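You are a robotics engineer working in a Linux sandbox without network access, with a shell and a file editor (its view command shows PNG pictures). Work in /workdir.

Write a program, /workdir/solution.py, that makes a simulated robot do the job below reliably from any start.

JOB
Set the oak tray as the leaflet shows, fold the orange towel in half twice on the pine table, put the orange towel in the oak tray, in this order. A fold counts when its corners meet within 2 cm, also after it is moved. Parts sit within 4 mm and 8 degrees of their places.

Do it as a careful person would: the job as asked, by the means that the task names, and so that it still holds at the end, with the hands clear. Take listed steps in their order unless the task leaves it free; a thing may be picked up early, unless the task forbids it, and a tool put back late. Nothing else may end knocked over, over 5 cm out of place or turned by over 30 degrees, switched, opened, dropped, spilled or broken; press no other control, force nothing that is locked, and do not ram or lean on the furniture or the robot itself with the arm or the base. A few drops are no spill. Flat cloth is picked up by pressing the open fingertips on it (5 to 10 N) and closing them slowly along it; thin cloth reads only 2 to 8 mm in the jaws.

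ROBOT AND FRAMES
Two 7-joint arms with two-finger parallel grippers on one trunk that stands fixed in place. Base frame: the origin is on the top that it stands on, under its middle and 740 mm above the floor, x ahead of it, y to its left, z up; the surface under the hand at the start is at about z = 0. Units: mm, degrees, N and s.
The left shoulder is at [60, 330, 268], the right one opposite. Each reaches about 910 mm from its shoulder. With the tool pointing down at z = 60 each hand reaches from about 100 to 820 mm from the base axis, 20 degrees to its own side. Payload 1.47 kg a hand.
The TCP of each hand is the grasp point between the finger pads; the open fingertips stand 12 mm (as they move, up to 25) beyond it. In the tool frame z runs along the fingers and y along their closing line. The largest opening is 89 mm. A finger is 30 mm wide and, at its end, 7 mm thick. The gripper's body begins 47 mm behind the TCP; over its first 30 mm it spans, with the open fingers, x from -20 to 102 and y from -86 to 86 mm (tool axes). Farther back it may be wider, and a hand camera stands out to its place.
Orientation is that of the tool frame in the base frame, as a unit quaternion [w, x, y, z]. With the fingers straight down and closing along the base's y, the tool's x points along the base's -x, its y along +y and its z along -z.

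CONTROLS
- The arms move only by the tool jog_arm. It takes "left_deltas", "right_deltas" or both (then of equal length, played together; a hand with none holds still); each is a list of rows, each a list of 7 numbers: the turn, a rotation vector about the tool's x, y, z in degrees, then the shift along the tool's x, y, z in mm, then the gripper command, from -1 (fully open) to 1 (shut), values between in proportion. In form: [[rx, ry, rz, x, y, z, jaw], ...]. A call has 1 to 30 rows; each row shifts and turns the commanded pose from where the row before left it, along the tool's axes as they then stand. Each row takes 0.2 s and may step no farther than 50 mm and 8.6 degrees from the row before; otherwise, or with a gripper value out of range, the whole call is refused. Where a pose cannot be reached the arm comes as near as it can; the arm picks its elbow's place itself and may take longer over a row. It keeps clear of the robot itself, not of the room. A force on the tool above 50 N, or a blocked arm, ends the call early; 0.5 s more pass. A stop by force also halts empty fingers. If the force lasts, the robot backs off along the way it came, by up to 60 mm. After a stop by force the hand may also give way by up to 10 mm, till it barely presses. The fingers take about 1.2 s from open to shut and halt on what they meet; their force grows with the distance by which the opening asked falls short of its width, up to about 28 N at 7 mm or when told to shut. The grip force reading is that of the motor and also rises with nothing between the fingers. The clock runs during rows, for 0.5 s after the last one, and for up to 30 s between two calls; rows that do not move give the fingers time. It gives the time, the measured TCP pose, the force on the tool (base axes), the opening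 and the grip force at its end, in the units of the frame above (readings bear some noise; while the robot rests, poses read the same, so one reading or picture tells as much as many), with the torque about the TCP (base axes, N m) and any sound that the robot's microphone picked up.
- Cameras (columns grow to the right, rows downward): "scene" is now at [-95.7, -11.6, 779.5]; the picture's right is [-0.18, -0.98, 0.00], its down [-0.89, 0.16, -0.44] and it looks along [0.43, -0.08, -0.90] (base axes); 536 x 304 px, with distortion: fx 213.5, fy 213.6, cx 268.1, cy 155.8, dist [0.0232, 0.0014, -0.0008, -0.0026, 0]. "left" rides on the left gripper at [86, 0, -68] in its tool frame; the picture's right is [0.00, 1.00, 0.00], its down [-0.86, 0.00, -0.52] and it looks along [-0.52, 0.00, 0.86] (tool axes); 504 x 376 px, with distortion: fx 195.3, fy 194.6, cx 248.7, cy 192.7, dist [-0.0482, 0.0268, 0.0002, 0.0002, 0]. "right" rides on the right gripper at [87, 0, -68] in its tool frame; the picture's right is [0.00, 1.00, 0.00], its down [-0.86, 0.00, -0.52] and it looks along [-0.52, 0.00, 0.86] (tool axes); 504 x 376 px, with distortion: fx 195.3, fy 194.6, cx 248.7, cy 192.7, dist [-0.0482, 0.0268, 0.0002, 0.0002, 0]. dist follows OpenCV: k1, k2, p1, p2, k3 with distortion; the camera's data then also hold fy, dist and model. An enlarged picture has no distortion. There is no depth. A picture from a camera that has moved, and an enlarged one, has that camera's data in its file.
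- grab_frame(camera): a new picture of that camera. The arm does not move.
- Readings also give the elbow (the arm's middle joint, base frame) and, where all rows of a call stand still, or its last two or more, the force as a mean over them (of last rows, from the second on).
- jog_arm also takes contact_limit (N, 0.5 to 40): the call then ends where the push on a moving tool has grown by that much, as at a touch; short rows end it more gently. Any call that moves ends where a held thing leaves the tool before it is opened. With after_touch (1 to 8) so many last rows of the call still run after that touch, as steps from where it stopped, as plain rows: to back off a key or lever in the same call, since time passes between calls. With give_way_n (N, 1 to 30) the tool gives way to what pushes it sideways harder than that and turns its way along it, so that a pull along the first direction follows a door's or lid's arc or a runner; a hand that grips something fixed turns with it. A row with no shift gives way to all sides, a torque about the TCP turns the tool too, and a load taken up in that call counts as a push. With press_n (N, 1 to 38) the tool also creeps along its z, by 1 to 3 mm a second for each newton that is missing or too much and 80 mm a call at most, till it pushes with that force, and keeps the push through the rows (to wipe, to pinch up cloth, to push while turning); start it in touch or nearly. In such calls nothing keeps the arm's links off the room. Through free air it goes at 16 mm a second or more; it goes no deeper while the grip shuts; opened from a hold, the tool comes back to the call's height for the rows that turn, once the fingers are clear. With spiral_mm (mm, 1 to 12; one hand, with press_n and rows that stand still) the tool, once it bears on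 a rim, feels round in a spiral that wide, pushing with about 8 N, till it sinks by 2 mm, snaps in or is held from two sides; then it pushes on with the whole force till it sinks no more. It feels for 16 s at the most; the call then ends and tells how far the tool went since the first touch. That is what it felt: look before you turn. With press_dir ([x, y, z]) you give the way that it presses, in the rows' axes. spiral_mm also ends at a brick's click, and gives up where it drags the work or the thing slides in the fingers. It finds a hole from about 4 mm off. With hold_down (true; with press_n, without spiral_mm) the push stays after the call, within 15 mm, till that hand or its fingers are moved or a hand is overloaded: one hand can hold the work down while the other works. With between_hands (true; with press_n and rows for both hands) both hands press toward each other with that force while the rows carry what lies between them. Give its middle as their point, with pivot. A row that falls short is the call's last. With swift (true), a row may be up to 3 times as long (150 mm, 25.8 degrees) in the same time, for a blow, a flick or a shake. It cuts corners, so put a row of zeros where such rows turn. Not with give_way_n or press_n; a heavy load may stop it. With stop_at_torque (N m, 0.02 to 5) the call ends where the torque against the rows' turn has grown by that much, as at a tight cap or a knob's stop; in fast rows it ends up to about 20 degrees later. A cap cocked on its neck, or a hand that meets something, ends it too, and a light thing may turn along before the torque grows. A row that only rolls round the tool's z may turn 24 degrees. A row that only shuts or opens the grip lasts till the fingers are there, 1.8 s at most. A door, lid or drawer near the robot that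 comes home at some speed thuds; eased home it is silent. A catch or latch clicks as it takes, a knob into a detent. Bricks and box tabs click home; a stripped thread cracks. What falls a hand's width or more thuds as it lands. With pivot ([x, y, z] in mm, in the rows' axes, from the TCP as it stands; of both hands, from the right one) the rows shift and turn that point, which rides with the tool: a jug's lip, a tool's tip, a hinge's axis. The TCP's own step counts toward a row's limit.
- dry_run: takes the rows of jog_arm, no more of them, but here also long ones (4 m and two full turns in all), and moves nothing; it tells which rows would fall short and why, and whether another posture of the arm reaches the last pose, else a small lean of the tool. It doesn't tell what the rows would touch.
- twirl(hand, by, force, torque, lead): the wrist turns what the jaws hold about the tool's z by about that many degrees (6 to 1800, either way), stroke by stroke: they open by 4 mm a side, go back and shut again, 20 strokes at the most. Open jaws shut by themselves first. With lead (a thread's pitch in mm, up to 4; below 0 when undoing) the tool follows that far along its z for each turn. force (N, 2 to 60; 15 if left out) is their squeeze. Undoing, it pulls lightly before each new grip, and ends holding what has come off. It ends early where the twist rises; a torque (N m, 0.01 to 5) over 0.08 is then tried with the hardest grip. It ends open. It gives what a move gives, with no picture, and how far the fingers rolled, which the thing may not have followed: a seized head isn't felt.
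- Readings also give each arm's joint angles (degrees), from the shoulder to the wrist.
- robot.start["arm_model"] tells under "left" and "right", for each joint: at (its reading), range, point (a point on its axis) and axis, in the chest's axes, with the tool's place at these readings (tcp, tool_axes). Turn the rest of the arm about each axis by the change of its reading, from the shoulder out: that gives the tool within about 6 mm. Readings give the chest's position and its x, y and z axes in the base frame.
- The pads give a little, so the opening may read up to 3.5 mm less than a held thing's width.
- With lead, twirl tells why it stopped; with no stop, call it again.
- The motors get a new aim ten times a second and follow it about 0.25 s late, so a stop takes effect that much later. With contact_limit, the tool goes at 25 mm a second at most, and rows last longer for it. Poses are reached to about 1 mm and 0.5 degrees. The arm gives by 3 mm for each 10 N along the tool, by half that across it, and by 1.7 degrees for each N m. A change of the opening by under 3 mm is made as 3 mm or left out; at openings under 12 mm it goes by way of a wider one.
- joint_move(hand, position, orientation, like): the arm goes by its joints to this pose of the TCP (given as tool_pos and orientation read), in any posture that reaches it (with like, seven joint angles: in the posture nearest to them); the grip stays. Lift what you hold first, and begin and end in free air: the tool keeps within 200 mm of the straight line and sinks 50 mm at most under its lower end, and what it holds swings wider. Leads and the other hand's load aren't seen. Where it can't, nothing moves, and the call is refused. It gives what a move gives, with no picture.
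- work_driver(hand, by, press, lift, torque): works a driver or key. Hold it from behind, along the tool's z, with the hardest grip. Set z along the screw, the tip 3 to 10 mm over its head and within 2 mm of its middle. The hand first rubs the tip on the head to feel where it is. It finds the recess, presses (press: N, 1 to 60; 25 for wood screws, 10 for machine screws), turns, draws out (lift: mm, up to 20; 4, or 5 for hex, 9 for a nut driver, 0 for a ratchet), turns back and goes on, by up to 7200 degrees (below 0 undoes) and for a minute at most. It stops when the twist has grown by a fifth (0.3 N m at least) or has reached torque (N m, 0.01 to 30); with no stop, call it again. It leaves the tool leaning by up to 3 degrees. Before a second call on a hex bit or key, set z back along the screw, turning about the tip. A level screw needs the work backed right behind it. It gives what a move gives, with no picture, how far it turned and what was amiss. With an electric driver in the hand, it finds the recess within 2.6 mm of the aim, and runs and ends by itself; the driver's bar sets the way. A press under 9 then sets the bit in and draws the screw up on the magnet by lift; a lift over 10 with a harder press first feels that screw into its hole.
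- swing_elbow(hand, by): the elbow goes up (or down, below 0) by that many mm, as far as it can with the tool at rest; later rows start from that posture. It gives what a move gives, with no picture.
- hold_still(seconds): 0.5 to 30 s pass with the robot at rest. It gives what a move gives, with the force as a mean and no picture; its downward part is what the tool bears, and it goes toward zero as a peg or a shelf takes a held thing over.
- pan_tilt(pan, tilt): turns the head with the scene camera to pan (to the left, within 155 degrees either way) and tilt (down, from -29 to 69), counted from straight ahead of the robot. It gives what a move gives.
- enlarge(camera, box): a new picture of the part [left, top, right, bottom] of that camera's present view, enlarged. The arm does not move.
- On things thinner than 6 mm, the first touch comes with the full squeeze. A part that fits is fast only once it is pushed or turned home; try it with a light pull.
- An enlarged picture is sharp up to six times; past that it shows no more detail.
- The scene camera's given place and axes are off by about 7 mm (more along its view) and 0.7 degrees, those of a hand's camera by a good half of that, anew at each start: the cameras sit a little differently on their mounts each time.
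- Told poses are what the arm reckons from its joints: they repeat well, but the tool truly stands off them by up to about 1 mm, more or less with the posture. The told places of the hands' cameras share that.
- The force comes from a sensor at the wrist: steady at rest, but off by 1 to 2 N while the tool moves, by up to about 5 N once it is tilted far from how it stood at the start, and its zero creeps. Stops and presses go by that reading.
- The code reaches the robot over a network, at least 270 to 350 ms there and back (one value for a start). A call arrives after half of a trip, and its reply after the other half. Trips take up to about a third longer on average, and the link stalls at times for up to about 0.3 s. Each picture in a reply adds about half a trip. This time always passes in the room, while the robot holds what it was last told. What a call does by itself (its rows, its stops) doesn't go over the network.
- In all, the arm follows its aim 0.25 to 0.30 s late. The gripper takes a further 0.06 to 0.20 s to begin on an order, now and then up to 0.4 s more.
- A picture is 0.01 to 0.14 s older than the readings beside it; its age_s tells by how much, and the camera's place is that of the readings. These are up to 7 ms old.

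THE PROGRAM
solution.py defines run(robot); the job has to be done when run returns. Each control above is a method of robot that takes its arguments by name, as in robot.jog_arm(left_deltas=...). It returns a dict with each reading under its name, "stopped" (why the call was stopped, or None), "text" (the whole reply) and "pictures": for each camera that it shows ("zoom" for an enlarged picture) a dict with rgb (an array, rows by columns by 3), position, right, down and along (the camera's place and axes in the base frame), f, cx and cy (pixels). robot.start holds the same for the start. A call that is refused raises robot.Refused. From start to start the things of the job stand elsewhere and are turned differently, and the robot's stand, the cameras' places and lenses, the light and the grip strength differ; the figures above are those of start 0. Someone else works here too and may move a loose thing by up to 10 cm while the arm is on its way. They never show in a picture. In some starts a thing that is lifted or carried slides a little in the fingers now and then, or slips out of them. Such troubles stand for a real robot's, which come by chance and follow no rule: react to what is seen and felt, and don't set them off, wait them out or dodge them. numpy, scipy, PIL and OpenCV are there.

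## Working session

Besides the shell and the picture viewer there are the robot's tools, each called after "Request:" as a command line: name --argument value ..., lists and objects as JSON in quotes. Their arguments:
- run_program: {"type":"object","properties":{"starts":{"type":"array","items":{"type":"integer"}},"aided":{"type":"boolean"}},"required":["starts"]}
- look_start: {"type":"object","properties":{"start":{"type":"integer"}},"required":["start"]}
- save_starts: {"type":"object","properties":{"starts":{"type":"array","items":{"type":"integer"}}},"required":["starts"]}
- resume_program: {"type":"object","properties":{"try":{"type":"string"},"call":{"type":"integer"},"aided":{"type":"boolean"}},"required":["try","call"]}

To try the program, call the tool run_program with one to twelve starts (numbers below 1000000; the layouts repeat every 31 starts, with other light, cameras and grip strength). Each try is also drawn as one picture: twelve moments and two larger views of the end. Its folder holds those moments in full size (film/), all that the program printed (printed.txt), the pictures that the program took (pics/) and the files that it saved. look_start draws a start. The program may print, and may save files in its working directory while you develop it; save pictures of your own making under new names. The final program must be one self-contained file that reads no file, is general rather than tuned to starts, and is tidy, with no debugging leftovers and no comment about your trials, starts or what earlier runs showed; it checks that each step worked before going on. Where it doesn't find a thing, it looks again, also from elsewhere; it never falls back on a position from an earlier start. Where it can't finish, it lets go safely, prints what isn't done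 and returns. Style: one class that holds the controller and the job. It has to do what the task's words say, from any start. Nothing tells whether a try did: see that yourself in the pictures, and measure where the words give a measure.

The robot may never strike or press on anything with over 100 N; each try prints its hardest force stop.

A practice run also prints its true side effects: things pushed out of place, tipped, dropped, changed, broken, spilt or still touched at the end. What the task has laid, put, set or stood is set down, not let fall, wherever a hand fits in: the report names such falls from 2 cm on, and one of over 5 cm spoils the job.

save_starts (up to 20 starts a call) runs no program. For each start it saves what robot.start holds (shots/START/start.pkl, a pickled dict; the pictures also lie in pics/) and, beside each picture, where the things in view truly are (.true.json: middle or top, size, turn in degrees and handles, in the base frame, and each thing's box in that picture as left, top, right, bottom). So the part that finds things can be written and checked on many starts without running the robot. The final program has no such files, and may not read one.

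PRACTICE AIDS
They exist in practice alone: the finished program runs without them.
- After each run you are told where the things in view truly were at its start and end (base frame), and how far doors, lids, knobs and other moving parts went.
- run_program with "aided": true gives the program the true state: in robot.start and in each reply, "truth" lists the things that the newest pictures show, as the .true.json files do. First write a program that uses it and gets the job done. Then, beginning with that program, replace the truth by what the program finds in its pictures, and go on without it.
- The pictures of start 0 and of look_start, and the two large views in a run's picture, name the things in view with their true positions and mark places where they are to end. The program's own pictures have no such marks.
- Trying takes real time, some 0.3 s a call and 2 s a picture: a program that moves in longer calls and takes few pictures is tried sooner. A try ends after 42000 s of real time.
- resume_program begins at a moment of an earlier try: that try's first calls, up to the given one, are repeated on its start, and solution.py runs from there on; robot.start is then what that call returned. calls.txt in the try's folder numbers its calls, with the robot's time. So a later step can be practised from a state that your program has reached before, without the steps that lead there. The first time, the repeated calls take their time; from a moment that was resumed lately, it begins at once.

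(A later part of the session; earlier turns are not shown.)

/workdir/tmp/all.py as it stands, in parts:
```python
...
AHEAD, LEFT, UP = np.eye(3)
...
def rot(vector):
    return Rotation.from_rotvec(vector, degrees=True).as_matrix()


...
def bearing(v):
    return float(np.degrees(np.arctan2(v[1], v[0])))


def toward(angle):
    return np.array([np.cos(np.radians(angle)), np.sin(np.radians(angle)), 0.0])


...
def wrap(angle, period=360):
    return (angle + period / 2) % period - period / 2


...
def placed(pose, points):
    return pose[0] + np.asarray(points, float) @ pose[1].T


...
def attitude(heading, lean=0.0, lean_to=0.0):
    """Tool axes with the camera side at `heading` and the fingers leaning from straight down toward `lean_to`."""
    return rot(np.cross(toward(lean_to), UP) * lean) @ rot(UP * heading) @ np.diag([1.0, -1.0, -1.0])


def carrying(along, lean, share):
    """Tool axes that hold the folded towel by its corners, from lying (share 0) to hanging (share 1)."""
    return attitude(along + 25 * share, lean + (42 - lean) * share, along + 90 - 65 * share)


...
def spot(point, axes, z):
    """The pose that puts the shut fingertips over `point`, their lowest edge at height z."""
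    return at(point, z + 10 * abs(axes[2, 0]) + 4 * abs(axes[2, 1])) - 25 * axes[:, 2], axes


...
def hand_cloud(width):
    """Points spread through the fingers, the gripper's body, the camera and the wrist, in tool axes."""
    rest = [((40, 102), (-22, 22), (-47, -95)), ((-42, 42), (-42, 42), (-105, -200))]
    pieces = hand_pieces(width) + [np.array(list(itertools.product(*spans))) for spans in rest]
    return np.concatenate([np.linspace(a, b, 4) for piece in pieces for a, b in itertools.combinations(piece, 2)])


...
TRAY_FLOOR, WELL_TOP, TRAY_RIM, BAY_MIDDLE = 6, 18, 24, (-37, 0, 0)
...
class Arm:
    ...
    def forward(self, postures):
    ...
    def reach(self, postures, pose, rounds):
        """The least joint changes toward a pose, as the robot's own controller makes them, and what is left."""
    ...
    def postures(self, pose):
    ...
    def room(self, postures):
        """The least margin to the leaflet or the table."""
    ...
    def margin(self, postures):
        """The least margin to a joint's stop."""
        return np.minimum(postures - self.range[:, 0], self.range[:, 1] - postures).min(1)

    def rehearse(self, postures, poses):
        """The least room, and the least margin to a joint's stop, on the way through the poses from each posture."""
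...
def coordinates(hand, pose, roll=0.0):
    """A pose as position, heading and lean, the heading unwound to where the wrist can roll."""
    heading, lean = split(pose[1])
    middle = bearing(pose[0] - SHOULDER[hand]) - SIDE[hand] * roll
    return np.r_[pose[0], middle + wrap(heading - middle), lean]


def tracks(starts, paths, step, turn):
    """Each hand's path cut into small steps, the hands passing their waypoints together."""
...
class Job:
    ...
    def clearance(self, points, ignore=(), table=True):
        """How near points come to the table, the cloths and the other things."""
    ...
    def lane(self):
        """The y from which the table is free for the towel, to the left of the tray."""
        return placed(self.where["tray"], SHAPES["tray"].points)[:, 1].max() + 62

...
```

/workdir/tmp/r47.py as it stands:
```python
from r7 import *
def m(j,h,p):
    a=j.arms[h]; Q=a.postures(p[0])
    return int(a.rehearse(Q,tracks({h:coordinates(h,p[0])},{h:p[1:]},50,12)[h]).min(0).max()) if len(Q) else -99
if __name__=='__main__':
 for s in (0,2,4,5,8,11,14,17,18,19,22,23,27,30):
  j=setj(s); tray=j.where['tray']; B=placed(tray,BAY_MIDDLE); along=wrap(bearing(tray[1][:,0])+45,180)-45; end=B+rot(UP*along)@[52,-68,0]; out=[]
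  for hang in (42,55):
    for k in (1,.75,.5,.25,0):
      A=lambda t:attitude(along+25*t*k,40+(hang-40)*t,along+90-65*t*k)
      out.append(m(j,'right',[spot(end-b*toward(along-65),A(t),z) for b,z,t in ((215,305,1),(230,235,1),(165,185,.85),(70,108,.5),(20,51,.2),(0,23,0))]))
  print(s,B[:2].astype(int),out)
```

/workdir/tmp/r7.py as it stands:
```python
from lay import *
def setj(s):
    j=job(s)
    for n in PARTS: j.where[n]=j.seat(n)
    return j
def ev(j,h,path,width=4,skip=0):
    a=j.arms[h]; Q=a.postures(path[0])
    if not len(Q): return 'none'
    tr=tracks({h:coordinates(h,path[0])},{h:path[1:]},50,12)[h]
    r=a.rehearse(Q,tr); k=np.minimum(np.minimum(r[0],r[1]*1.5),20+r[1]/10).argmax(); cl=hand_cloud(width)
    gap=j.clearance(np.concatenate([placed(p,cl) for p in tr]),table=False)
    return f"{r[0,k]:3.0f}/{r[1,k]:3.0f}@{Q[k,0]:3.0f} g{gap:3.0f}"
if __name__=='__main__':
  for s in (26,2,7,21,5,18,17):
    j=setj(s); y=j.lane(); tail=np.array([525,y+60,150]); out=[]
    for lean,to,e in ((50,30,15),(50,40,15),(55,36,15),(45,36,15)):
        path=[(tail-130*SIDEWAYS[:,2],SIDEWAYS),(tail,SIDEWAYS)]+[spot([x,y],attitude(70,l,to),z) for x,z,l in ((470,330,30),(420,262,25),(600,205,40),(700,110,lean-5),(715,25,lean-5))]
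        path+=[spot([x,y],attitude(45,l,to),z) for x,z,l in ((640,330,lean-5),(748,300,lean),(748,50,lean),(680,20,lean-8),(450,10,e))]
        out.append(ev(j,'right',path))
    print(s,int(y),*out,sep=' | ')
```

```bash
cd /workdir/tmp; cat lay.py; cat > r48.py <<'E'
from r47 import *
for s in range(31):
  j=setj(s); tray=j.where['tray']; B=placed(tray,BAY_MIDDLE); print(s,B[:2].astype(int),int(bearing(tray[1][:,0])),int(j.lane()),end=' | ')
  along=wrap(bearing(tray[1][:,0])+45,180)-45; end=B+rot(UP*along)@[52,-68,0]
  way=[spot(end-b*toward(along-65),carrying(along,40,t),z) for b,z,t in ((235,305,1),(235,235,1),(165,185,.85),(70,108,.5),(20,51,.2),(0,23,0))]
  a=j.arms['right']
  for p in way:
    Q=a.postures(p)
    if len(Q):
        k=np.minimum(a.margin(Q),a.room(Q)); i=k.argmax(); print(int(a.margin(Q)[i]),int(a.room(Q)[i]),'@',int(Q[i,0]),end=' ; ')
    else: print('none',end=' ; ')
  print()
E
python3 r48.py
```

```text
import sys; sys.path.insert(0,'/workdir/dev')
from lib import *
def layout(s):
    T={}
    for f in glob.glob(f'/workdir/shots/{s}/**/*.true.json',recursive=True):
        d=json.load(open(f)); d=d if isinstance(d,list) else d.get('things',d)
        for t in d:
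            if 'top' not in t: T[t['name']]=t
    return T
def job(s):
    T=layout(s); F=Fake(); F.start=pickle.load(open(f'/workdir/shots/{s}/start.pkl','rb')); j=Job(F)
    for n,full in NAMES.items():
        t=T.get(full)
        if t: j.where[n]=(np.array(t['centre'])*[1,1,n in PARTS],rot(UP*(t['yaw']-90*(n in('board','leaflet')))))
    sheet = [(94 - z * 145 / 265, y, z) for z, count in ((265, 22), (200, 8), (130, 8), (60, 8)) for y in np.linspace(-210, 210, count)]
    for a in j.arms.values(): a.leaflet=placed(j.where['leaflet'],sheet)
    j.T=T; return j
if __name__=='__main__':
    for s in range(17,31):
        j=job(s); w=j.where
        print(s,'lane',int(j.lane()),*[(n[:3],*w[n][0][:2].astype(int).tolist(),int(bearing(w[n][1][:,0]))) for n in ('leaflet','board','tray') if n in w],'towel',np.int32(j.T['orange towel']['centre'][:2]))
    print(list(j.T))
0 [ 560 -296] 83 -46 | 3 48 @ 171 ; 9 50 @ 165 ; 34 54 @ 140 ; 20 54 @ 90 ; 18 54 @ 104 ; 24 54 @ 92 ; 
1 [ 595 -209] -173 3 | 51 57 @ 115 ; 45 57 @ 112 ; 42 57 @ 107 ; 38 57 @ 107 ; 45 57 @ 118 ; 45 57 @ 129 ; 
2 [ 577 -251] 89 -16 | none ; 0 13 @ 174 ; 26 25 @ 148 ; 20 26 @ 63 ; 17 27 @ 126 ; 22 27 @ 103 ; 
3 [ 636 -251] 178 -43 | 27 27 @ 98 ; 32 27 @ 111 ; 40 27 @ 109 ; 28 27 @ 106 ; 29 27 @ 113 ; 27 27 @ 122 ; 
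4 [ 576 -217] 89 18 | none ; none ; 19 89 @ 155 ; 21 87 @ 74 ; 17 89 @ 146 ; 24 89 @ 109 ; 
5 [ 568 -180] 89 55 | none ; none ; 13 60 @ 161 ; 22 58 @ 82 ; 17 60 @ 157 ; 28 60 @ 116 ; 
6 [ 581 -195] 89 39 | none ; none ; 14 107 @ 160 ; 22 104 @ 71 ; 16 108 @ 157 ; 26 93 @ 116 ; 
7 [ 555 -225] 88 12 | none ; none ; 23 35 @ 151 ; 20 36 @ 93 ; 18 37 @ 126 ; 26 37 @ 104 ; 
8 [ 567 -196] 80 59 | none ; none ; 12 79 @ 162 ; 20 77 @ 81 ; 18 79 @ 54 ; 31 80 @ 123 ; 
9 [ 608 -245] 175 -28 | 54 50 @ 118 ; 50 50 @ 116 ; 45 50 @ 107 ; 34 50 @ 102 ; 40 50 @ 109 ; 48 50 @ 120 ; 
10 [ 553 -245] 89 -9 | 0 26 @ 28 ; 3 61 @ 171 ; 28 65 @ 146 ; 20 65 @ 97 ; 17 65 @ 111 ; 24 65 @ 98 ; 
11 [ 563 -223] 91 12 | none ; none ; 23 55 @ 151 ; 20 55 @ 83 ; 18 55 @ 126 ; 23 55 @ 104 ; 
12 [ 572 -185] 89 50 | none ; none ; 13 72 @ 161 ; 22 69 @ 81 ; 17 72 @ 157 ; 27 72 @ 118 ; 
13 [ 570 -255] 94 -12 | 1 49 @ 28 ; 5 108 @ 169 ; 30 109 @ 144 ; 21 109 @ 110 ; 25 109 @ 89 ; 22 70 @ 78 ; 
14 [ 569 -210] 97 39 | none ; none ; 22 89 @ 152 ; 20 86 @ 56 ; 22 89 @ 97 ; 20 72 @ 85 ; 
15 [ 565 -247] 84 0 | none ; none ; 24 84 @ 150 ; 21 82 @ 89 ; 19 84 @ 131 ; 27 84 @ 102 ; 
16 [ 582 -291] 91 -55 | 3 34 @ 171 ; 8 36 @ 166 ; 34 38 @ 140 ; 23 38 @ 107 ; 25 38 @ 86 ; 22 38 @ 76 ; 
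17 [ 571 -156] 91 79 | none ; none ; 8 97 @ 166 ; 22 93 @ 74 ; 17 28 @ 8 ; 27 93 @ 122 ; 
18 [ 558 -172] 94 70 | none ; none ; 15 56 @ 159 ; 22 55 @ 85 ; 18 56 @ 148 ; 26 56 @ 113 ; 
19 [ 577 -170] 91 65 | none ; none ; 10 110 @ 164 ; 22 106 @ 70 ; 16 41 @ 7 ; 26 93 @ 120 ; 
20 [ 567 -221] 86 21 | none ; none ; 20 87 @ 154 ; 22 84 @ 87 ; 18 87 @ 151 ; 28 87 @ 108 ; 
21 [ 558 -200] 87 40 | none ; none ; 17 56 @ 157 ; 21 56 @ 91 ; 19 57 @ 152 ; 29 57 @ 110 ; 
22 [ 562 -121] -91 41 | none ; none ; 4 63 @ 37 ; 20 92 @ 77 ; 17 94 @ 54 ; 31 77 @ 134 ; 
23 [ 560 -223] -83 -46 | 2 34 @ 31 ; 2 66 @ 172 ; 27 71 @ 147 ; 20 71 @ 113 ; 23 71 @ 92 ; 23 70 @ 81 ; 
24 [ 573 -197] 88 40 | none ; none ; 15 82 @ 159 ; 22 79 @ 81 ; 17 82 @ 157 ; 27 82 @ 115 ; 
25 [ 573 -222] 91 13 | none ; none ; 22 109 @ 152 ; 21 107 @ 73 ; 16 109 @ 138 ; 22 93 @ 106 ; 
26 [ 574 -316] 94 -73 | 13 49 @ 161 ; 16 50 @ 158 ; 41 52 @ 133 ; 28 52 @ 99 ; 27 52 @ 79 ; 28 52 @ 71 ; 
27 [ 594 -122] -94 47 | none ; none ; none ; 18 83 @ 49 ; 13 79 @ 41 ; 29 93 @ 140 ; 
28 [ 573 -217] 89 17 | none ; none ; 20 106 @ 154 ; 21 104 @ 74 ; 17 106 @ 139 ; 24 93 @ 110 ; 
29 [ 515 -164] -2 40 | 49 89 @ 124 ; 42 89 @ 120 ; 37 89 @ 106 ; 35 89 @ 98 ; 37 86 @ 101 ; 42 76 @ 108 ; 
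30 [ 575 -231] 89 4 | none ; none ; 22 120 @ 152 ; 21 117 @ 74 ; 17 120 @ 138 ; 24 93 @ 106 ; 
```

```bash
cd /workdir; grep -n "def lay_in_tray" -B32 -A26 tmp/src_073/6_towel.py | cut -c1-170; cat tmp/m_x_078.py | sed -n '/def carry/,$p' | cut -c1-220
```

```text
247-    def bay_ways(self):
248-        """The ways to lay the hanging towel along the tray's bay, toward either end of it, that keep clear of the parts."""
249-        tray = self.where["tray"]
250-        stops = (235, 305, 1), (235, 235, 1), (165, 185, 0.85), (70, 108, 0.5), (20, 51, 0.2), (0, 23, 0)
251-        for along in bearing(tray[1][:, 1]) + np.array([180, 0]):
252-            end = placed(tray, BAY_MIDDLE) + rot(UP * along) @ [84, -22, 0]
253-            for lean in (40, 32, 24, 16):
254-                way = [spot(end - back * toward(along - 18), carrying(along, lean, share), z) for back, z, share in stops]
255-                if self.clearance(np.concatenate([placed(pose, hand_cloud(30)) for pose in way[-2:]])) > 4:
256-                    break
257-            yield way
258-
259-    def push_to_edge(self, outline):
260-        """Pushes the folded towel till its corners overhang the table's far edge, and gives their place."""
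261-        frame, (length, _) = outline.frame(0)
262-        corner, fold, axes = outline.corner(0, 1, -1)[0], placed(frame, [-length - 6, -8, 0]), attitude(8)
263-        path = [spot(fold + shift * AHEAD, axes, z) for shift, z in ((-20, 90), (-20, -3), (80, -3))]
264-        self.opening.update(left=70, right=84)
265-        self.ready("left", path)
266-        self.move("left", path[1], step=25)
267-        self.ready("right", self.corner_way(corner) + self.lift_way(corner), least=-10)
268-        for _ in range(9):
269-            fold = fold + max(0.6 * (self.edge + 25 - corner[0]), 4) * AHEAD
270-            self.move("left", spot(fold, axes, -3), step=8)
271-            tips = Outline([self.look("right")], 14, self.bare_table()).tips()
272-            corner = min([tip[0] for tip in tips], key=lambda tip: norm(tip - corner - 20 * AHEAD), default=corner)
273-            if corner[0] > self.edge + 22 or fold[0] + 2 * length > self.edge + 75:
274-                break
275-        self.move("left", spot(fold - 15 * AHEAD, axes, 0))
276-        self.park("left")
277-        return corner
278-
279:    def lay_in_tray(self, corner):
280-        """Takes the folded towel by all four corners, so that they stay together, and lays it in the tray."""
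281-        way = self.corner_way(corner)
282-        self.move("right", way[1])
283-        self.move("right", *way[2:4], contact_limit=6)
284-        shift = (way[4][0] - self.pose("right")[0]) / 5 @ way[4][1]
285-        self.call("jog_arm", right_deltas=[[0, 0, 0, *shift.tolist(), jaw] for jaw in np.linspace(-0.9, 0.1, 5).tolist()])
286-        self.opening["right"] = 40
287-        self.move("right", way[5], step=6)
288-        self.grip(["right"], 0)
289-        if not 8 < self.width("right") < 19:
290-            raise Setback("the jaws did not get all four layers")
291-        self.move("right", *self.lift_way(corner), step=25)
292-        self.cloth = np.zeros((0, 3))
293-        way = max(self.bay_ways(), key=lambda way: min(self.plan("right", way, 60)[0], 0))
294-        self.ready("right", way, sway=60, least=-10)
295-        self.move("right", *way[1:], step=20)
296-        self.grip(["right"], 30)
297-        position, axes = self.pose("right")
298-        self.move("right", *[(position + rot(UP * split(axes)[0]) @ shift, axes) for shift in ([18, -24, 20], [25, -40, 150])],
299-                  step=15)
300-
301-    def see_bay(self):
302-        """The outline of what lies of the towel in and on the tray."""
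303-        self.park("left")
304-        views = self.look_down("right", placed(self.where["tray"], BAY_MIDDLE), 200)
305-        return Outline(views, 22, SHAPES["tray"].distance(self.where["tray"], Outline.SPOTS + 4 * UP) < 40, 0.72)
def carrying(along,lean,share): d=V['dir']; return attitude(along+(90+d)*share,lean+(V['hang']-lean)*share,along+90+d*share)
def carry(j,o):
    h='right'; c=o.corner(90,-1,-1)[0]; j.park('left'); way=j.corner_way(c); way=way[:3]+[(p+(V['deep2']-42)*LEFT,a) for p,a in way[3:]]
    lift=[spot([j.edge+x,c[1]+y],carrying(0,40,s),z) for x,y,z,s in ((0,48,75,.3),(-55,90,185,.75),(-120,120,305,1))]
    j.opening[h]=84; j.ready(h,way+lift,least=-10); face(j,h,way); rel(j,'gripped',0,within(j.pose(h),_corners()[j.order])[:,::2]); j.move(h,*lift,step=25); j.cloth=np.zeros((0,3))
    zoom(j,j.pose(h)[0]-100*UP,190); tray=j.where['tray']; W=[]
    for along in bearing(tray[1][:,0])+np.array([180,0]):
        end=placed(tray,BAY_MIDDLE)+rot(UP*along)@[52,-68,0]
        for lean in (40,32,24,16):
            way=[spot(end-back*toward(along+V['dir']),carrying(along,lean,share),z) for back,z,share in ((235,305,1),(235,235,1),(165,185,.85),(70,108,.5),(20,51,.2),(0,23,0))]
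            if j.clearance(np.concatenate([placed(p,hand_cloud(30)) for p in way[-2:]]))>4: break
        W.append(way)
    way=max(W,key=lambda w:min(j.plan(h,w,60)[0],0)); j.ready(h,way,sway=60,least=-10); j.move(h,*way[1:],step=20); j.grip([h],30); p,a=j.pose(h)
    j.move(h,*[(p+rot(UP*split(a)[0])@s,a) for s in ([18,-24,20],[25,-40,150])],step=15); j.see_bay()
    k=_corners()[j.order]; rel(j,'end',0,within(tray,_S['truth']['orange towel']['corners'])[:,:2].astype(int)-BAY_MIDDLE[:2])
```

```bash
cd /workdir/tmp; cat > r49.py <<'E'
from r47 import *
np.set_printoptions(linewidth=200,suppress=True)
def show(j,h,p):
    a=j.arms[h]; Q=a.postures(p[0])
    if not len(Q): print('none'); return
    tr=tracks({h:coordinates(h,p[0])},{h:p[1:]},50,12)[h]
    r=a.rehearse(Q,tr).min(0); q=Q[[r.argmax()]]
    for pose in tr:
        q,miss=a.reach(q,pose,3); print(pose[0].astype(int),q[0].astype(int),int(a.margin(q)[0]),int(a.room(q)[0]),int(miss[0]))
if __name__=='__main__':
  j=setj(17); print(j.arms['right'].range.T); tray=j.where['tray']; B=placed(tray,BAY_MIDDLE); along=wrap(bearing(tray[1][:,0])+45,180)-45; end=B+rot(UP*along)@[52,-68,0]
  print(along)
  A=lambda t:attitude(along,40+15*t,along+90)
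  show(j,'right',[spot(end-b*toward(along-65),A(t),z) for b,z,t in ((215,305,1),(230,235,1),(165,185,.85),(70,108,.5),(20,51,.2),(0,23,0))])
E
python3 r49.py
```

```text
[[-175. -116. -175.   25. -175.    3. -175.]
 [ 175.   36.  175.  181.  175.  178.  175.]]
-89.0
[ 677 -116  322] [ 130  -53  -83  111 -107   62  168] 6 97 0
[ 684 -112  287] [ 133  -54  -87  111 -111   60  171] 3 97 0
[ 690 -109  252] [ 135  -56  -91  111 -115   59  175] 0 97 0
[ 661 -123  227] [ 130  -55  -90  119 -117   59  178] -3 97 0
[ 632 -138  203] [ 125  -55  -90  126 -118   58  181] -6 97 0
[ 604 -152  178] [ 120  -55  -89  132 -119   58  184] -9 97 0
[ 577 -165  152] [ 116  -55  -89  137 -121   58  186] -11 97 0
[ 549 -179  127] [ 112  -55  -90  143 -123   57  188] -13 97 0
[ 527 -190   99] [ 110  -56  -92  146 -125   57  189] -14 97 0
[ 505 -201   72] [ 109  -57  -95  149 -127   56  191] -16 97 0
[ 488 -210   44] [ 108  -57  -99  151 -129   55  191] -16 93 0
```

```bash
cd /workdir/tmp; cat > r50.py <<'E'
from r49 import *
def C(along,lean,t,phi,pitch,dh): 
    h=along+dh*t; return rot(toward(h)*(lean+(phi-lean)*t))@attitude(h,pitch*t,h)
if __name__=='__main__':
 print(np.round(C(0,40,0,0,0,0)-attitude(0,40,90),3).any())
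 opts=[(phi,pitch,dh) for dh in (25,35) for pitch in (30,42) for phi in (10,20,30,40)]
 print(opts)
 for s in (0,2,5,8,14,17,22,26,27,1,29):
  j=setj(s); tray=j.where['tray']; B=placed(tray,BAY_MIDDLE); along=wrap(bearing(tray[1][:,0])+45,180)-45; end=B+rot(UP*along)@[52,-68,0]; out=[]
  for o in opts:
      out.append(m(j,'right',[spot(end-b*toward(along-65),C(along,40,t,*o),z) for b,z,t in ((215,305,1),(230,235,1),(165,185,.85),(70,108,.5),(20,51,.2),(0,23,0))]))
  print(s,B[:2].astype(int),int(along),out)
E
python3 r50.py
```

```text
False
[(10, 30, 25), (20, 30, 25), (30, 30, 25), (40, 30, 25), (10, 42, 25), (20, 42, 25), (30, 42, 25), (40, 42, 25), (10, 30, 35), (20, 30, 35), (30, 30, 35), (40, 30, 35), (10, 42, 35), (20, 42, 35), (30, 42, 35), (40, 42, 35)]
0 [ 560 -296] -97 [-1, -2, -2, -4, -4, -5, -5, -7, -1, -2, -1, -1, -2, -3, -4, -5]
2 [ 577 -251] -90 [0, 1, 0, -1, -1, -1, -1, -3, 2, 3, 2, 2, 0, 0, 0, -1]
5 [ 568 -180] -91 [-14, -13, -14, -15, -23, -16, -17, -17, -13, -13, -12, -13, -14, -15, -15, -16]
8 [ 567 -196] -100 [-23, -25, -25, -25, -99, -24, -24, -27, -24, -26, -24, -24, -23, -25, -26, -26]
14 [ 569 -210] -83 [5, 5, 4, 4, 3, 3, 2, 0, 7, 7, 7, 7, 4, 5, 4, 3]
17 [ 571 -156] -89 [-24, -14, -15, -16, -24, -16, -16, -17, -13, -13, -13, -13, -17, -15, -16, -17]
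22 [ 562 -121] -91 [-99, -23, -24, -23, -99, -26, -24, -25, -23, -22, -21, -23, -23, -23, -23, -24]
26 [ 574 -316] -86 [25, 22, 22, 22, 20, 21, 19, 14, 26, 25, 25, 25, 23, 23, 22, 17]
27 [ 594 -122] -94 [-99, -24, -24, -24, -99, -99, -28, -27, -99, -24, -23, -23, -99, -24, -24, -23]
1 [ 595 -209] 7 [36, 36, 36, 36, 31, 30, 29, 28, 39, 39, 41, 42, 32, 31, 32, 32]
29 [ 515 -164] -2 [37, 35, 33, 30, 32, 31, 27, 26, 39, 38, 36, 34, 32, 31, 29, 26]
```

```bash
cd /workdir/tmp; cat > r51.py <<'E'
from r50 import *
for s in (17,):
  j=setj(s); tray=j.where['tray']; B=placed(tray,BAY_MIDDLE); along=wrap(bearing(tray[1][:,0])+45,180)-45; end=B+rot(UP*along)@[52,-68,0]
  way=[spot(end-b*toward(along-65),C(along,40,t,30,30,35),z) for b,z,t in ((215,305,1),(230,235,1),(165,185,.85),(70,108,.5),(20,51,.2),(0,23,0))]
  a=j.arms['right']
  for p in way[1],way[3],way[5]:
    Q=a.postures(p); Q=Q[np.argsort(Q[:,0])]; print(p[0].astype(int))
    for q in Q[::max(1,len(Q)//9)]: print('  ',q.astype(int),int(a.margin(q[None])[0]),int(a.room(q[None])[0]),a.forward(q[None])[2][0,3].astype(int))
E
python3 r51.py
```

```text
[ 695 -105  260]
   [  0  21  28  98 -57  40 124] 14 19 [ 210 -304  523]
   [ 22  19   2  99 -46  34 119] 16 42 [ 194 -272  527]
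   [ 39  19 -17 100 -36  31 113] 16 64 [ 183 -249  526]
   [ 49  21 -28 101 -29  29 109] 14 75 [ 176 -234  524]
   [ 62  24 -44 102 -17  26 101] 11 81 [ 165 -208  518]
   [ 72  30 -56 102  -1  25  91] 5 77 [ 153 -179  506]
   [ 77  35 -63 102  11  25  82] 0 70 [ 146 -156  493]
   [ 149  -45 -102   96  -87   65  132] 25 97 [ 271 -394  466]
   [ 153  -37 -112   96  -80   58  131] 21 97 [ 253 -373  489]
   [ 166  -26 -133   97  -66   46  128] 8 97 [ 226 -331  514]
   [ 174  -22 -144   98  -60   42  126] 0 97 [ 215 -314  521]
[ 552 -177  132]
   [  2   5  12 136 -80  14 166] 8 23 [ 139 -314  554]
   [ 32   5 -17 136 -77  11 165] 8 60 [ 135 -300  554]
   [ 51   6 -36 136 -75   9 164] 6 86 [ 132 -289  553]
   [ 66   8 -52 137 -71   7 162] 4 95 [ 128 -277  552]
   [100  32 -70 138  65   4  52] 1 79 [  76 -151  505]
   [ 117  -55  -88  136 -105   63  163] 11 97 [ 217 -518  435]
   [ 117  -63  -86  137 -108   70  161] 13 97 [ 228 -536  401]
   [120 -28 -98 135 -94  38 168] 6 97 [ 178 -429  522]
   [ 135  -11 -117  135  -86   22  168] 6 97 [ 152 -355  549]
   [ 165   -6 -149  135  -82   16  167] 7 97 [ 142 -323  553]
[ 488 -210   44]
   [   3   10   10  142 -140   15 -119] 12 23 [ 165 -313  545]
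   [  39   12  -24  140 -149   11 -105] 8 70 [ 157 -275  543]
   [  57   15  -39  138 -156    9  -92] 6 87 [ 151 -249  539]
   [  62   16  -43  138 -160    8  -87] 5 89 [ 148 -239  537]
   [ 89  31 -61 138 159   8 -28] 4 77 [ 106 -154  503]
   [ 100  -99  -99  155 -141   84  166] 8 72 [ 164 -603  212]
   [ 108  -58  -99  151 -129   56 -169] 5 93 [ 190 -554  414]
   [ 117  -34 -106  148 -128   38 -153] 21 93 [ 186 -465  500]
   [ 120  -30 -108  147 -128   34 -149] 25 93 [ 184 -446  511]
   [ 129  -22 -116  146 -130   28 -141] 25 93 [ 179 -403  530]
   [ 158  -12 -144  143 -136   19 -127] 16 93 [ 170 -341  544]
```

```bash
cd /workdir/tmp; cat > r52.py <<'E'
from r49 import *
def C(h,phi,pitch): return rot(toward(h)*phi)@attitude(h,pitch,h)
if __name__=='__main__':
 opts=[(p0,p1,pitch) for pitch in (20,30,40) for p0 in (15,30) for p1 in (25,40)]
 print(opts)
 for s in (0,2,5,8,14,17,22,26,27,1,29):
  j=setj(s); tray=j.where['tray']; B=placed(tray,BAY_MIDDLE); along=wrap(bearing(tray[1][:,0])+45,180)-45; end=B+rot(UP*along)@[52,-68,0]; out=[]
  for p0,p1,pitch in opts:
      way=[spot(end-b*toward(along-62),C(along+pitch,p1+(p0-p1)*t,pitch+7),z) for b,z,t in ((215,305,1),(230,235,1),(165,185,.85),(70,108,.5),(20,51,.2),(0,23,0))]
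      out.append('%d/%d'%(m(j,'right',way),j.clearance(np.concatenate([placed(pose, hand_cloud(30)) for pose in way[-2:]]))))
  print(s,B[:2].astype(int),int(along),*out)
E
python3 r52.py
```

```text
[(15, 25, 20), (15, 40, 20), (30, 25, 20), (30, 40, 20), (15, 25, 30), (15, 40, 30), (30, 25, 30), (30, 40, 30), (15, 25, 40), (15, 40, 40), (30, 25, 40), (30, 40, 40)]
0 [ 560 -296] -97 9/12 -7/4 8/12 -8/4 7/12 -10/1 7/12 -10/1 4/8 -12/0 3/8 -13/0
2 [ 577 -251] -90 12/12 -4/4 12/12 -4/4 11/12 -6/1 10/12 -6/1 7/8 -9/0 6/8 -10/0
5 [ 568 -180] -91 3/12 -15/4 6/12 -15/4 3/12 -15/1 3/12 -14/1 0/8 -17/0 1/8 -16/0
8 [ 567 -196] -100 0/12 -22/4 7/12 -13/4 0/12 -21/1 5/12 -21/1 -2/8 -22/0 -1/8 -21/0
14 [ 569 -210] -83 15/12 -1/4 15/12 -1/4 13/12 -2/1 13/12 -3/1 10/8 -5/0 9/8 -6/0
17 [ 571 -156] -89 1/12 -14/4 7/12 -15/4 3/12 -14/1 3/12 -14/1 2/8 -15/0 2/8 -15/0
22 [ 562 -121] -91 -1/12 -33/4 6/12 -15/4 -1/12 -29/1 4/12 -18/1 -1/8 -19/0 -1/8 -19/0
26 [ 574 -316] -86 26/12 12/4 26/12 12/4 24/12 10/1 22/12 8/1 18/8 5/0 18/8 4/0
27 [ 594 -122] -94 -99/12 -99/4 2/12 -13/4 -99/12 -99/1 2/12 -17/1 -3/8 -28/0 0/8 -17/0
1 [ 595 -209] 7 37/12 33/4 37/12 33/4 31/12 26/1 31/12 27/1 23/8 18/0 28/8 29/0
29 [ 515 -164] -2 33/12 29/4 34/12 29/4 29/12 17/1 28/12 17/1 13/8 8/0 13/8 8/0
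```

```bash
cd /workdir; cat dev/ed.py; cat dev/lib.py; cat dev/trace.py; cat dev/m_t.py; cat dev/mk.sh dev/tw.sh dev/tr.sh; cat dev/k.py; cat dev/u.py
```

```text
def sub(f,a,b):
    s=open(f).read(); assert s.count(a)==1,(f,a,s.count(a)); open(f,'w').write(s.replace(a,b))
import re
def method(f,name,new):
    s=open(f).read(); m=re.search(r'^( *)def '+name+r'\(.*?(?=^\1def |^\1# ---|^class |^# ---|\Z)',s,re.S|re.M); assert m,name
    tail=re.search(r'\n*$',m[0])[0]
    open(f,'w').write(s[:m.start()]+(new.strip('\n')+tail if new else '')+s[m.end():])
import sys, glob, json, pickle, time
sys.path.insert(0,'/workdir/dev')
from data import *
open('/workdir/tmp/all.py','w').write(''.join(open(_f).read() for _f in sorted(glob.glob('/workdir/src/[0-9]*.py'))))
exec(compile(open('/workdir/tmp/all.py').read(),'/workdir/tmp/all.py','exec'))
np.set_printoptions(precision=1,suppress=True,linewidth=200)
NAMES={'yellow':'yellow miniature','pink':'pink miniature','teal':'teal miniature','crock':'stoneware crock','cork':'wide cork','dish':'china dish','soap':'olive soap tablet','tray':'oak tray','board':'toiletries board','leaflet':'oak tray leaflet'}
CAM=(np.array([86.5,0,-68]),np.array([[0,1,0],[-.856,0,-.517],[-.517,0,.856]]).T)
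def view(p,x,full=None,width=88.8):
    q=full or p; tool=compose((q['position'],np.c_[q['right'],q['down'],q['along']]),inverse(CAM))
    return View(p,x,[placed(tool,k) for k in hand_pieces(width)])
def draw(v,items,crop=None,size=250):
    im=v.rgb[:,:,::-1].copy(); im[v.clear==0]=im[v.clear==0]//2+np.uint8([100,0,0]); o=np.zeros(2); k=1
    if crop is not None:
        c=v.project(crop[0]); r=norm(v.project(crop[0]+crop[1]*v.pose[1][:,0])-c); k=size/2/r; o=c-r
        im=cv2.warpAffine(im,np.array([[k,0,-k*o[0]],[0,k,-k*o[1]]]),(size,size),flags=cv2.INTER_CUBIC)
    for sh,pose in items:
        for q in (v.project(sh.outline(pose,v.pose[0],70)[0])-o)*k: cv2.circle(im,tuple(np.int32(q*16)),14,(0,0,255),-1,cv2.LINE_AA,4)
    return im
class Run:
    def __init__(s,d):
        s.d=d if d.startswith('runs') else 'runs/'+d; s.log={r['n']:r for r in log(s.d)}
        fs=[f for f in sorted(glob.glob(s.d+'/pics/*.png')) if not f.split('/')[-1].startswith('000_')]
        ns=[n for n,r in s.log.items() if r['call'] in ('grab_frame','enlarge')]
        s.files=dict(zip(ns,fs))
    def state(s,n): return [r for k,r in s.log.items() if k<=n and 'left_tool_pos' in r][-1]
    def pose(s,n,h):
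        r=s.state(n); w,*v=r[h+'_orientation']; return np.array(r[h+'_tool_pos']),Rotation.from_quat([*v,w]).as_matrix()
    def view(s,n,mount=None):
        c=s.log[n]['camera']; m=np.array(s.log[max(s.log)]['mount'][c]) if mount is None else mount
        return View(load(s.files[n]),m,[placed(s.pose(n,c),k) for k in hand_pieces(s.state(n)[c+'_width'])] if c!='scene' else [])
    def truth(s,n,name):
        return [t for k,r in s.log.items() if k<=n for t in r.get('truth',[]) if t['name']==NAMES.get(name,name) and 'top' not in t][-1]
def states(R):
    f=open(R.d+'/states.pkl','rb'); S={}
    while True:
        try: n,s=pickle.load(f); S[n]=s
        except EOFError: return S
def cases(pattern,kind='search',names=PARTS,last=260):
    import re
    for d in sorted(glob.glob('runs/'+pattern)):
        R=Run(d); S=states(R); seen=set()
        for l in open(d+'/say.txt'):
            m=re.match(r'#(\d+) '+kind+r' (\w+)',l)
            if m and 24<int(m[1])<last and m[2] in names and R.log[int(m[1])]['call']=='enlarge':
                n,name=int(m[1]),m[2]; t=R.truth(n,name); key=(name,*t['centre'],len(S[n]['set']))
                if key in seen: continue
                seen.add(key); vs=[R.view(k) for k in [k for k in R.files if k<=n][-2 if kind=='search' else -1:]]
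                for p in S[n]['set']*(name=='tray')+list(S[n]['held'][:1] if S[n]['held'] else ()):
                    for v in vs[-1:] if S[n]['held'] and p==S[n]['held'][0] else vs: v.hide(placed(S[n]['where'][p],SHAPES[p].points))
                yield d[5:],n,name,vs,t
class Fake:
    Refused=KeyError
    def __init__(s): s.start=pickle.load(open('/workdir/shots/0/start.pkl','rb'))
def job_at(R,n):
    j=Job(Fake()); st=states(R)[n]; j.__dict__.update(st); j.last=R.state(n)
    for a in j.arms.values(): a.leaflet=st['sheet']
    return j
def rectify(v,pose,xs,ys,z):
    G=np.stack(np.meshgrid(xs,ys,float(z),indexing='ij'),-1)[:,:,0]; return sample(v.rgb,v.project(placed(pose,G)))[:,:,::-1].copy()


# ---- dev-only tracing
import json, time, pickle, os, traceback
_N={'yellow':'yellow miniature','pink':'pink miniature','teal':'teal miniature','crock':'stoneware crock','cork':'wide cork','dish':'china dish','soap':'olive soap tablet','tray':'oak tray','board':'toiletries board','leaflet':'oak tray leaflet'}
_S={'job':None,'truth':{},'n':0,'depth':0}
def _f(a):
    if isinstance(a,tuple) and len(a)==2 and getattr(a[1],'shape',0)==(3,3): return f"({_f(a[0])} y{bearing(a[1][:,0]):.0f} t{angle_between(a[1][:,2],UP):.0f})"
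    if isinstance(a,np.ndarray): return '['+','.join(_f(x) for x in a)+']' if a.size<13 else '..'
    if isinstance(a,(list,tuple)): return '['+','.join(_f(x) for x in a)+']' if len(a)<8 else '..'
    if isinstance(a,dict): return '{'+','.join(f'{k}:{_f(x)}' for k,x in a.items())+'}'
    if isinstance(a,(float,np.floating)): return ('%.2f'%a if abs(a)<1 else '%.1f'%a if abs(a)<30 else '%.0f'%a).replace('0.','.',int(abs(a)<1))
    return str(a) if isinstance(a,(str,int,bool,np.bool_,np.integer,type(None))) else '_'
def say(*a):
    with open('say.txt','a') as f: print(f"#{_S['n']}",*([f"{(time.time()-_S['t0'])/60:.0f}min"] if a[0] in ('RESULT','FLAT','CLEARED') else []),*map(_f,a),file=f)
def _err(name,pose):
    t=_S['truth'].get(_N[name])
    return t and ('err',(pose[0]-t['centre'])[:2+(name in PARTS)].round(1),'' if SHAPES[name].round else wrap(bearing(pose[1][:,0])-t['yaw'],90),t['tilt'])
def towel(tag=''):
    t=_S['truth'].get('orange towel')
    if t: k=np.array(t['own_corners']); say('TOWEL',tag,k.astype(int),t['lies_open'],'top',int(t['top_z']),'d',[int(norm(k[i]-k[j])) for i,j in ((0,1),(1,2),(2,3),(3,0),(0,2),(1,3))]); return k
_call=Job.call
def _logged(self,name,**kw):
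    _S['job']=self
    if time.time()-_S.setdefault('t0',time.time())>60*_S.get('cap',1e3): raise RuntimeError('dev stop')
    try: r=_call(self,name,**kw)
    except self.robot.Refused as e: _S['n']+=1; say('REFUSED',name,str(e)[:200]); raise
    _S['n']+=1
    _S['truth'].update({t['name']:t for t in r.get('truth',[]) if 'top' not in t})
    with open('log.jsonl','a') as f: f.write(json.dumps({'call':name,'n':_S['n'],'camera':kw.get('camera'),'mount':self.mount,**{k:v for k,v in r.items() if k not in ('pictures','text')}},default=lambda a:a.tolist())+'\n')
    pickle.dump((_S['n'],dict({k:v for k,v in self.__dict__.items() if k not in ('robot','last','arms','lens')},cloth=np.int16(self.cloth[::3]),sheet=np.float32(self.arms['left'].leaflet))),open('states.pkl','ab'))
    extra=[l[:130] for l in r['text'].split('\n') if not l.startswith(('time_s','left_','right_','chest','head pan','taken','hardest','stops so')) and 'joints allow' not in l and 'times; it' not in l and 'as much as was asked' not in l]
    if extra: say('TEXT',name,extra)
    if 'contact_limit' in kw and r['stopped'] or 'press_n' in kw: h='left' if 'left_deltas' in kw else 'right'; say('touch',h[0],str(r[h+'_tool_pos']),r[h+'_force'])
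    return r
Job.call=_logged
def _wrap(owner,name,after):
    fn=owner[name] if isinstance(owner,dict) else getattr(owner,name,None)
    if fn is None: return
    def w(*a,**k):
        _S['depth']+=isinstance(owner,dict)
        try: r=fn(*a,**k)
        finally: _S['depth']-=isinstance(owner,dict)
        if not _S['depth']: after(r,*a)
        return r
    owner.__setitem__(name,w) if isinstance(owner,dict) else setattr(owner,name,w)
_name=lambda sh:[k for k,v in SHAPES.items() if v is sh][0]
def _draw(tag,sh,views,pose):
    v=views[-1]; im=v.rgb[:,:,::-1].copy(); im[v.clear==0]=im[v.clear==0]//4*3+np.uint8([60,0,0])
    for q in v.project(sh.outline(pose,v.pose[0],120)[0]): cv2.circle(im,tuple(int(x) for x in q*16),20,(0,0,255),-1,cv2.LINE_AA,4)
    cv2.imwrite(f"o{_S['n']:03d}_{tag}_{_name(sh)}.jpg",im)
for _k in ('search','locate'): _wrap(globals(),_k,lambda r,n,v,*a:(say('search' if len(v)>1 else 'refine',n,r[0],r[1],*(_err(n,r[1]) or ())),_draw('search',SHAPES[n],v,r[1])))
_wrap(globals(),'refine',lambda r,sh,v,p,*a:(say('refine',_name(sh),r[0],r[1][0]-p[0],angle_between(r[1][1][:,2],p[1][:,2]),*(_err(_name(sh),r[1]) or ())),_draw('refine',sh,v,r[1])))
_wrap(globals(),'colour_vote',lambda r,c,v,p:len(p)==1 and r.mean()<.2 and say('vote',r.mean(),p.mean(1)[0]))
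_wrap(globals(),'calibrate',lambda r,v:say('calib',r))
_wrap(Job,'choose',lambda r,s,n,*a:say('choose',n,r[0],compose(s.where[n],r[1]),r[2],compose(r[3],r[1])))
_wrap(Job,'grip',lambda r,s,hs,w:w==0 and say('grip',*[(h[0],s.width(h),s.last[h+'_gripper_force']) for h in hs]))
_wrap(Job,'seated',lambda r,s,n:say('seated',n,r,compose(inverse(s.seat(n)),s.where[n])))
_wrap(Job,'inspect_tray',lambda r,s:say('tray',s.where['tray'],*(_err('tray',s.where['tray']) or ())))
_ready=Job.ready
def _r(self,hand,path,sway=150,**k):
    room,p=self.plan(hand,path,sway)
    if room<6: say('TIGHT',hand,room,path[0])
    _ready(self,hand,path,sway,**k)
Job.ready=_r
_init=Setback.__init__
def _sb(self,m):
    say('SETBACK',m[:110]); _init(self,m); _S[m]=_S.get(m,0)+1
    if _S[m]>_S.get('max',2): raise RuntimeError('dev stop')
Setback.__init__=_sb
def save(j,tag): pickle.dump({k:v for k,v in j.__dict__.items() if k in ('mount','where','opening')},open(f"state_{tag}.pkl",'wb')); say('SAVED',tag)
def guarded(main):
    def run(robot):
        try: main(robot)
        except Setback: pass
        except Exception: say('CRASH '+traceback.format_exc()[-500:] if 'dev stop' not in traceback.format_exc()[-12:] else 'DEV STOP')
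    return run
def boot(robot):
    import base64,zlib
    robot.start['pictures']={h:robot.grab_frame(camera=h)['pictures'][h] for h in SIDE}; _S['n']+=2
    for h in SIDE: open('log.jsonl','a').write(json.dumps({'call':'grab_frame','n':1+(h=='right'),'camera':h,**{k:v for k,v in robot.start.items() if k.startswith(('left_','right_'))}})+'\n')
    j=Job(robot); j.look('scene')
    if _STATE:
        st=pickle.loads(zlib.decompress(base64.b64decode(_STATE)))
        for a in j.arms.values(): a.leaflet=st['sheet']
        j.__dict__.update(st)
    else:
        for n,full in _N.items():
            t=_S['truth'].get(full)
            if t: j.where[n]=(np.array(t['centre'])*[1,1,n in PARTS],rot(UP*(t['yaw']-90*(n in('board','leaflet')))))
    return j
def _corners():
    t=_S['truth'].get('orange towel'); return np.array(t['own_corners']) if t else np.zeros((4,3))
_oi=Outline.__init__
def _o(self,views,height,*a,**k):
    _oi(self,views,height,*a,**k); K=_corners(); lo=np.r_[self.points.min(0)[:2]-25]; hi=self.points.max(0)[:2]+25
    G=np.stack(np.meshgrid(np.arange(hi[0],lo[0],-1.),np.arange(hi[1],lo[1],-1.),float(height),indexing='ij'),-1)[:,:,0]
    im=sample(views[-1].rgb,views[-1].project(G))[:,:,::-1].copy(); P=lambda p:np.int32((hi-p[...,:2])[...,::-1])
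    cv2.polylines(im,[P(self.points)],True,(255,0,0),1)
    for i,c in enumerate(K): cv2.circle(im,tuple(P(c).tolist()),2,(0,160,0),-1); cv2.putText(im,str(i),tuple((P(c)+[3,-3]).tolist()),0,.4,(0,120,0),1)
    for p,d,an in self.tips(): cv2.line(im,tuple(P(p).tolist()),tuple(P(p+15*toward(d)).tolist()),(255,255,255),1)
    cv2.imwrite(f"c{_S['n']:03d}.jpg",im); f,h=self.frame(90)
    say('outline',int(self.area/100),2*h,float(np.median(sample(views[-1].redness(),views[-1].project(self.inside[None]+height*UP)))),f[0][:2],bearing(f[1][:,0]),'tips',[(int(an),int(norm(K[:,:2]-p[:2]).argmin()),(K[norm(K[:,:2]-p[:2]).argmin()]-p)[:2]@rot(UP*d)[:2,:2]) for p,d,an in self.tips()[:4]]); towel()
Outline.__init__=_o
def _tl(r,views):
    K=_corners(); say('tail',r[0],r[1],'err',r[0]-K[K[:,2].argmin()]); v=views[-1]; im=v.rgb[:,:,::-1].copy(); cv2.polylines(im,[cloth_patch(v.redness()*v.clear,.56)[1]],True,(255,0,0),1)
    cv2.circle(im,tuple(np.int32(v.project(r[0])).tolist()),3,(0,255,0),1); cv2.imwrite(f"t{_S['n']:03d}.jpg",im)
_wrap(globals(),'lowest_corner',_tl)
_wrap(Job,'take_diagonal',lambda r,s,*a:towel('caught %d'%r))
def clear_table(j):
    j.survey(); j.level_camera(); T=_S['truth']
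    for n in PARTS[:4]:
        if j.where[n][0][0]>372 and j.where[n][0][1]>j.lane()-50: j.set_part(n)
    j.park('right')
_S['max']=8; _S['cap']=66
def fine(j,tag,*more):
    k=_corners()[_S['order']]
    if tag=='fold1': say('RESULT',tag,k[1]-k[0],k[3]-k[2],*more)
    else: d=max(norm((a-b)[:2]) for a in k for b in k); say('RESULT',tag,int(d),(k-k.mean(0)*[1,1,0]).round().astype(int),k.mean(0)[:2].astype(int),*more); return d
def _after_grip(r,j,hs,w):
    if _S.get('tag')=='2' and w<20: j.close_up('left',placed(j.pose('left'),[20,0,14]),45); say('w',j.width('left'))
    if _S.get('tag')=='3' and w==0: j.look('right'); fine(j,'gripped')
_wrap(Job,'grip',_after_grip)
_mv=Job.move
def _m(j,h,*p,**k):
    r=_mv(j,h,*p,**k)
    if _S.get('tag')=='3' and 'contact_limit' in k: j.look('right')
    return r
Job.move=_m
@guarded
def run(robot):
    j = Job(robot); clear_table(j); say('CLEARED',j.edge,j.lane()); seed=int(round(sum(robot.start['left_tool_pos'])*10))
    for cycle in range(4):
        j.V=VS[(seed+cycle)%len(VS)]
        try:
            o=j.spread(); k=_corners(); far=np.argsort(k[:,0])[2:].tolist(); _S['order']=sorted(range(4),key=lambda i:(k[i,1]>k[:,1].mean(),i in far)); say('FLAT')
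            o=j.fold_lengthwise(o); f,(l,b)=o.frame(90); fine(j,'fold1',np.ptp(o.section(f,-l,-.6*l)),np.ptp(o.section(f,.6*l,l)))
            _S['tag']='2'; o=j.fold_across(o); _S['tag']=''
            if fine(j,'fold2',j.V)>40: continue
            c=j.push_to_edge(o); fine(j,'pushed',c[:2]); _S['tag']='3'; j.lay_in_tray(c); _S['tag']=''; j.see_bay()
            fine(j,'end',within(j.where['tray'],_S['truth']['orange towel']['corners'])[:,:2].astype(int)-BAY_MIDDLE[:2])
            j.out_of_tray(); j.cloth=np.array([[570,j.lane()+100,0]])
        except Setback:
            _S['tag']=''; j.put_towel_down()
VS=[(20,86,32,12),(20,86,32,0),(30,86,32,0)]
#!/bin/bash
# mk.sh MAIN [RUN N] : dev build = src + trace + main (+ the job's state at my call number N of RUN, for boot())
cd /workdir; rm -f tmp/v.png; cat src/[0-8]*.py dev/trace.py dev/$1.py > solution.py
python3 - $2 $3 >> solution.py <<'P'
import sys,pickle,zlib,base64
st=None
if len(sys.argv)>2:
    f=open(f'runs/{sys.argv[1]}/states.pkl','rb')
    while True:
        try: n,s=pickle.load(f)
        except EOFError: break
        if n>int(sys.argv[2]): break
    st=base64.b64encode(zlib.compress(pickle.dumps(s)))
print('_STATE=',st)
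P
python3 -m py_compile solution.py
#!/bin/bash
# tw.sh RUN : towel results
for d in /workdir/runs/$1_start${2:-*}; do echo "== ${d##*start}"; grep -E "${3:-RESULT|FLAT|CRASH|Error|CLEARED}" $d/say.txt | sed 's/RESULT //; s/\.0\b//g; s/\.00/0/g' | cut -c1-${4:-150}; done
#!/bin/bash
# tr.sh RUN : the notable lines of a tray run
for d in /workdir/runs/$1_start*; do echo "== ${d##*/} $(tail -1 $d/say.txt | cut -c1-60)"; python3 - $d <<'P'
import sys,re
for l in open(sys.argv[1]+'/say.txt'):
    m=re.match(r'#(\d+) (search|refine) (\w+) (\S+).*err \[(\S+)\]',l); keep=True
    if m:
        e=max(abs(float(x)) for x in m[5].split(',')); keep=e>(8 if int(m[1])<25 else 3 if m[2]=='search' else 6) or int(m[1])>24 and float(m[4])<(.4 if m[2]=='search' else .33)
    elif re.search(r'calib|^#\d+ tray|seated \w+ True|choose|grip \[|touch|SAVED',l): keep=False
    elif 'vote' in l: keep=float(l.split()[2])<.15
    elif 'seated' in l:
        keep=max(abs(float(x)) for x in re.search(r'\(\[(\S+)\]',l)[1].split(',')[:2])<25
    if keep: print(l.rstrip()[:150])
P
done
import json,sys,glob,numpy as np
d=sorted(glob.glob('/workdir/runs/'+(sys.argv[1] if len(sys.argv)>1 else '')+'*'))[-1]; last=None
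for l in open(d+'/log.jsonl'):
    r=json.loads(l)
    for t in r.get('truth',[]):
        if t['name']=='orange towel':
            k=np.array(t['own_corners']).astype(int)
            if last is None or abs(k-last).max()>1: print(r['n'],*[','.join(map(str,c)) for c in k],sep='  ')
            last=k
import sys,re; sys.path.insert(0,'dev')
from lib import *
for d in sorted(glob.glob('runs/'+sys.argv[1]+'_start'+(sys.argv[2] if len(sys.argv)>2 else '*'))):
    R=Run(d); out=[]; cur=''
    def held(n,h):
        k=np.array(R.truth(n,'orange towel')['own_corners']); e=norm(k-placed(R.pose(n,h),15*UP)); return f"{h[0].upper()}{e.argmin()}:{e.min():.0f}"
    for l in open(d+'/say.txt'):
        m=re.match(r'#(\d+) (.*)',l)
        if not m: continue
        n,t=int(m[1]),m[2]
        if t.startswith('tail'):
            v=[float(x) for x in re.findall(r'-?\d*\.?\d+',t)]
            cur+=(f"#{n} {held(n,'left')} " if not cur else '')+('x' if v[3]>20 else 'h' if v[2]>240 else 'l' if v[2]<70 else 'T' if norm(np.array(v[4:7]))<20 else 'E')
        elif 'caught' in t: cur+=f" {held(n,'right')} {t.split()[2]}"
        elif 'SETBACK' in t and cur: cur+=' !'+' '.join(t.split()[-3:])[:22]
        elif 'FLAT' in t: out.append('FLAT'+t.split()[0])
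        elif t.startswith('outline') and cur and R.pose(n,'left')[0][2]>270: out.append(cur+' a'+t.split()[1]); cur=''
    print(d[14:],*out,cur,sep=' | ')
```

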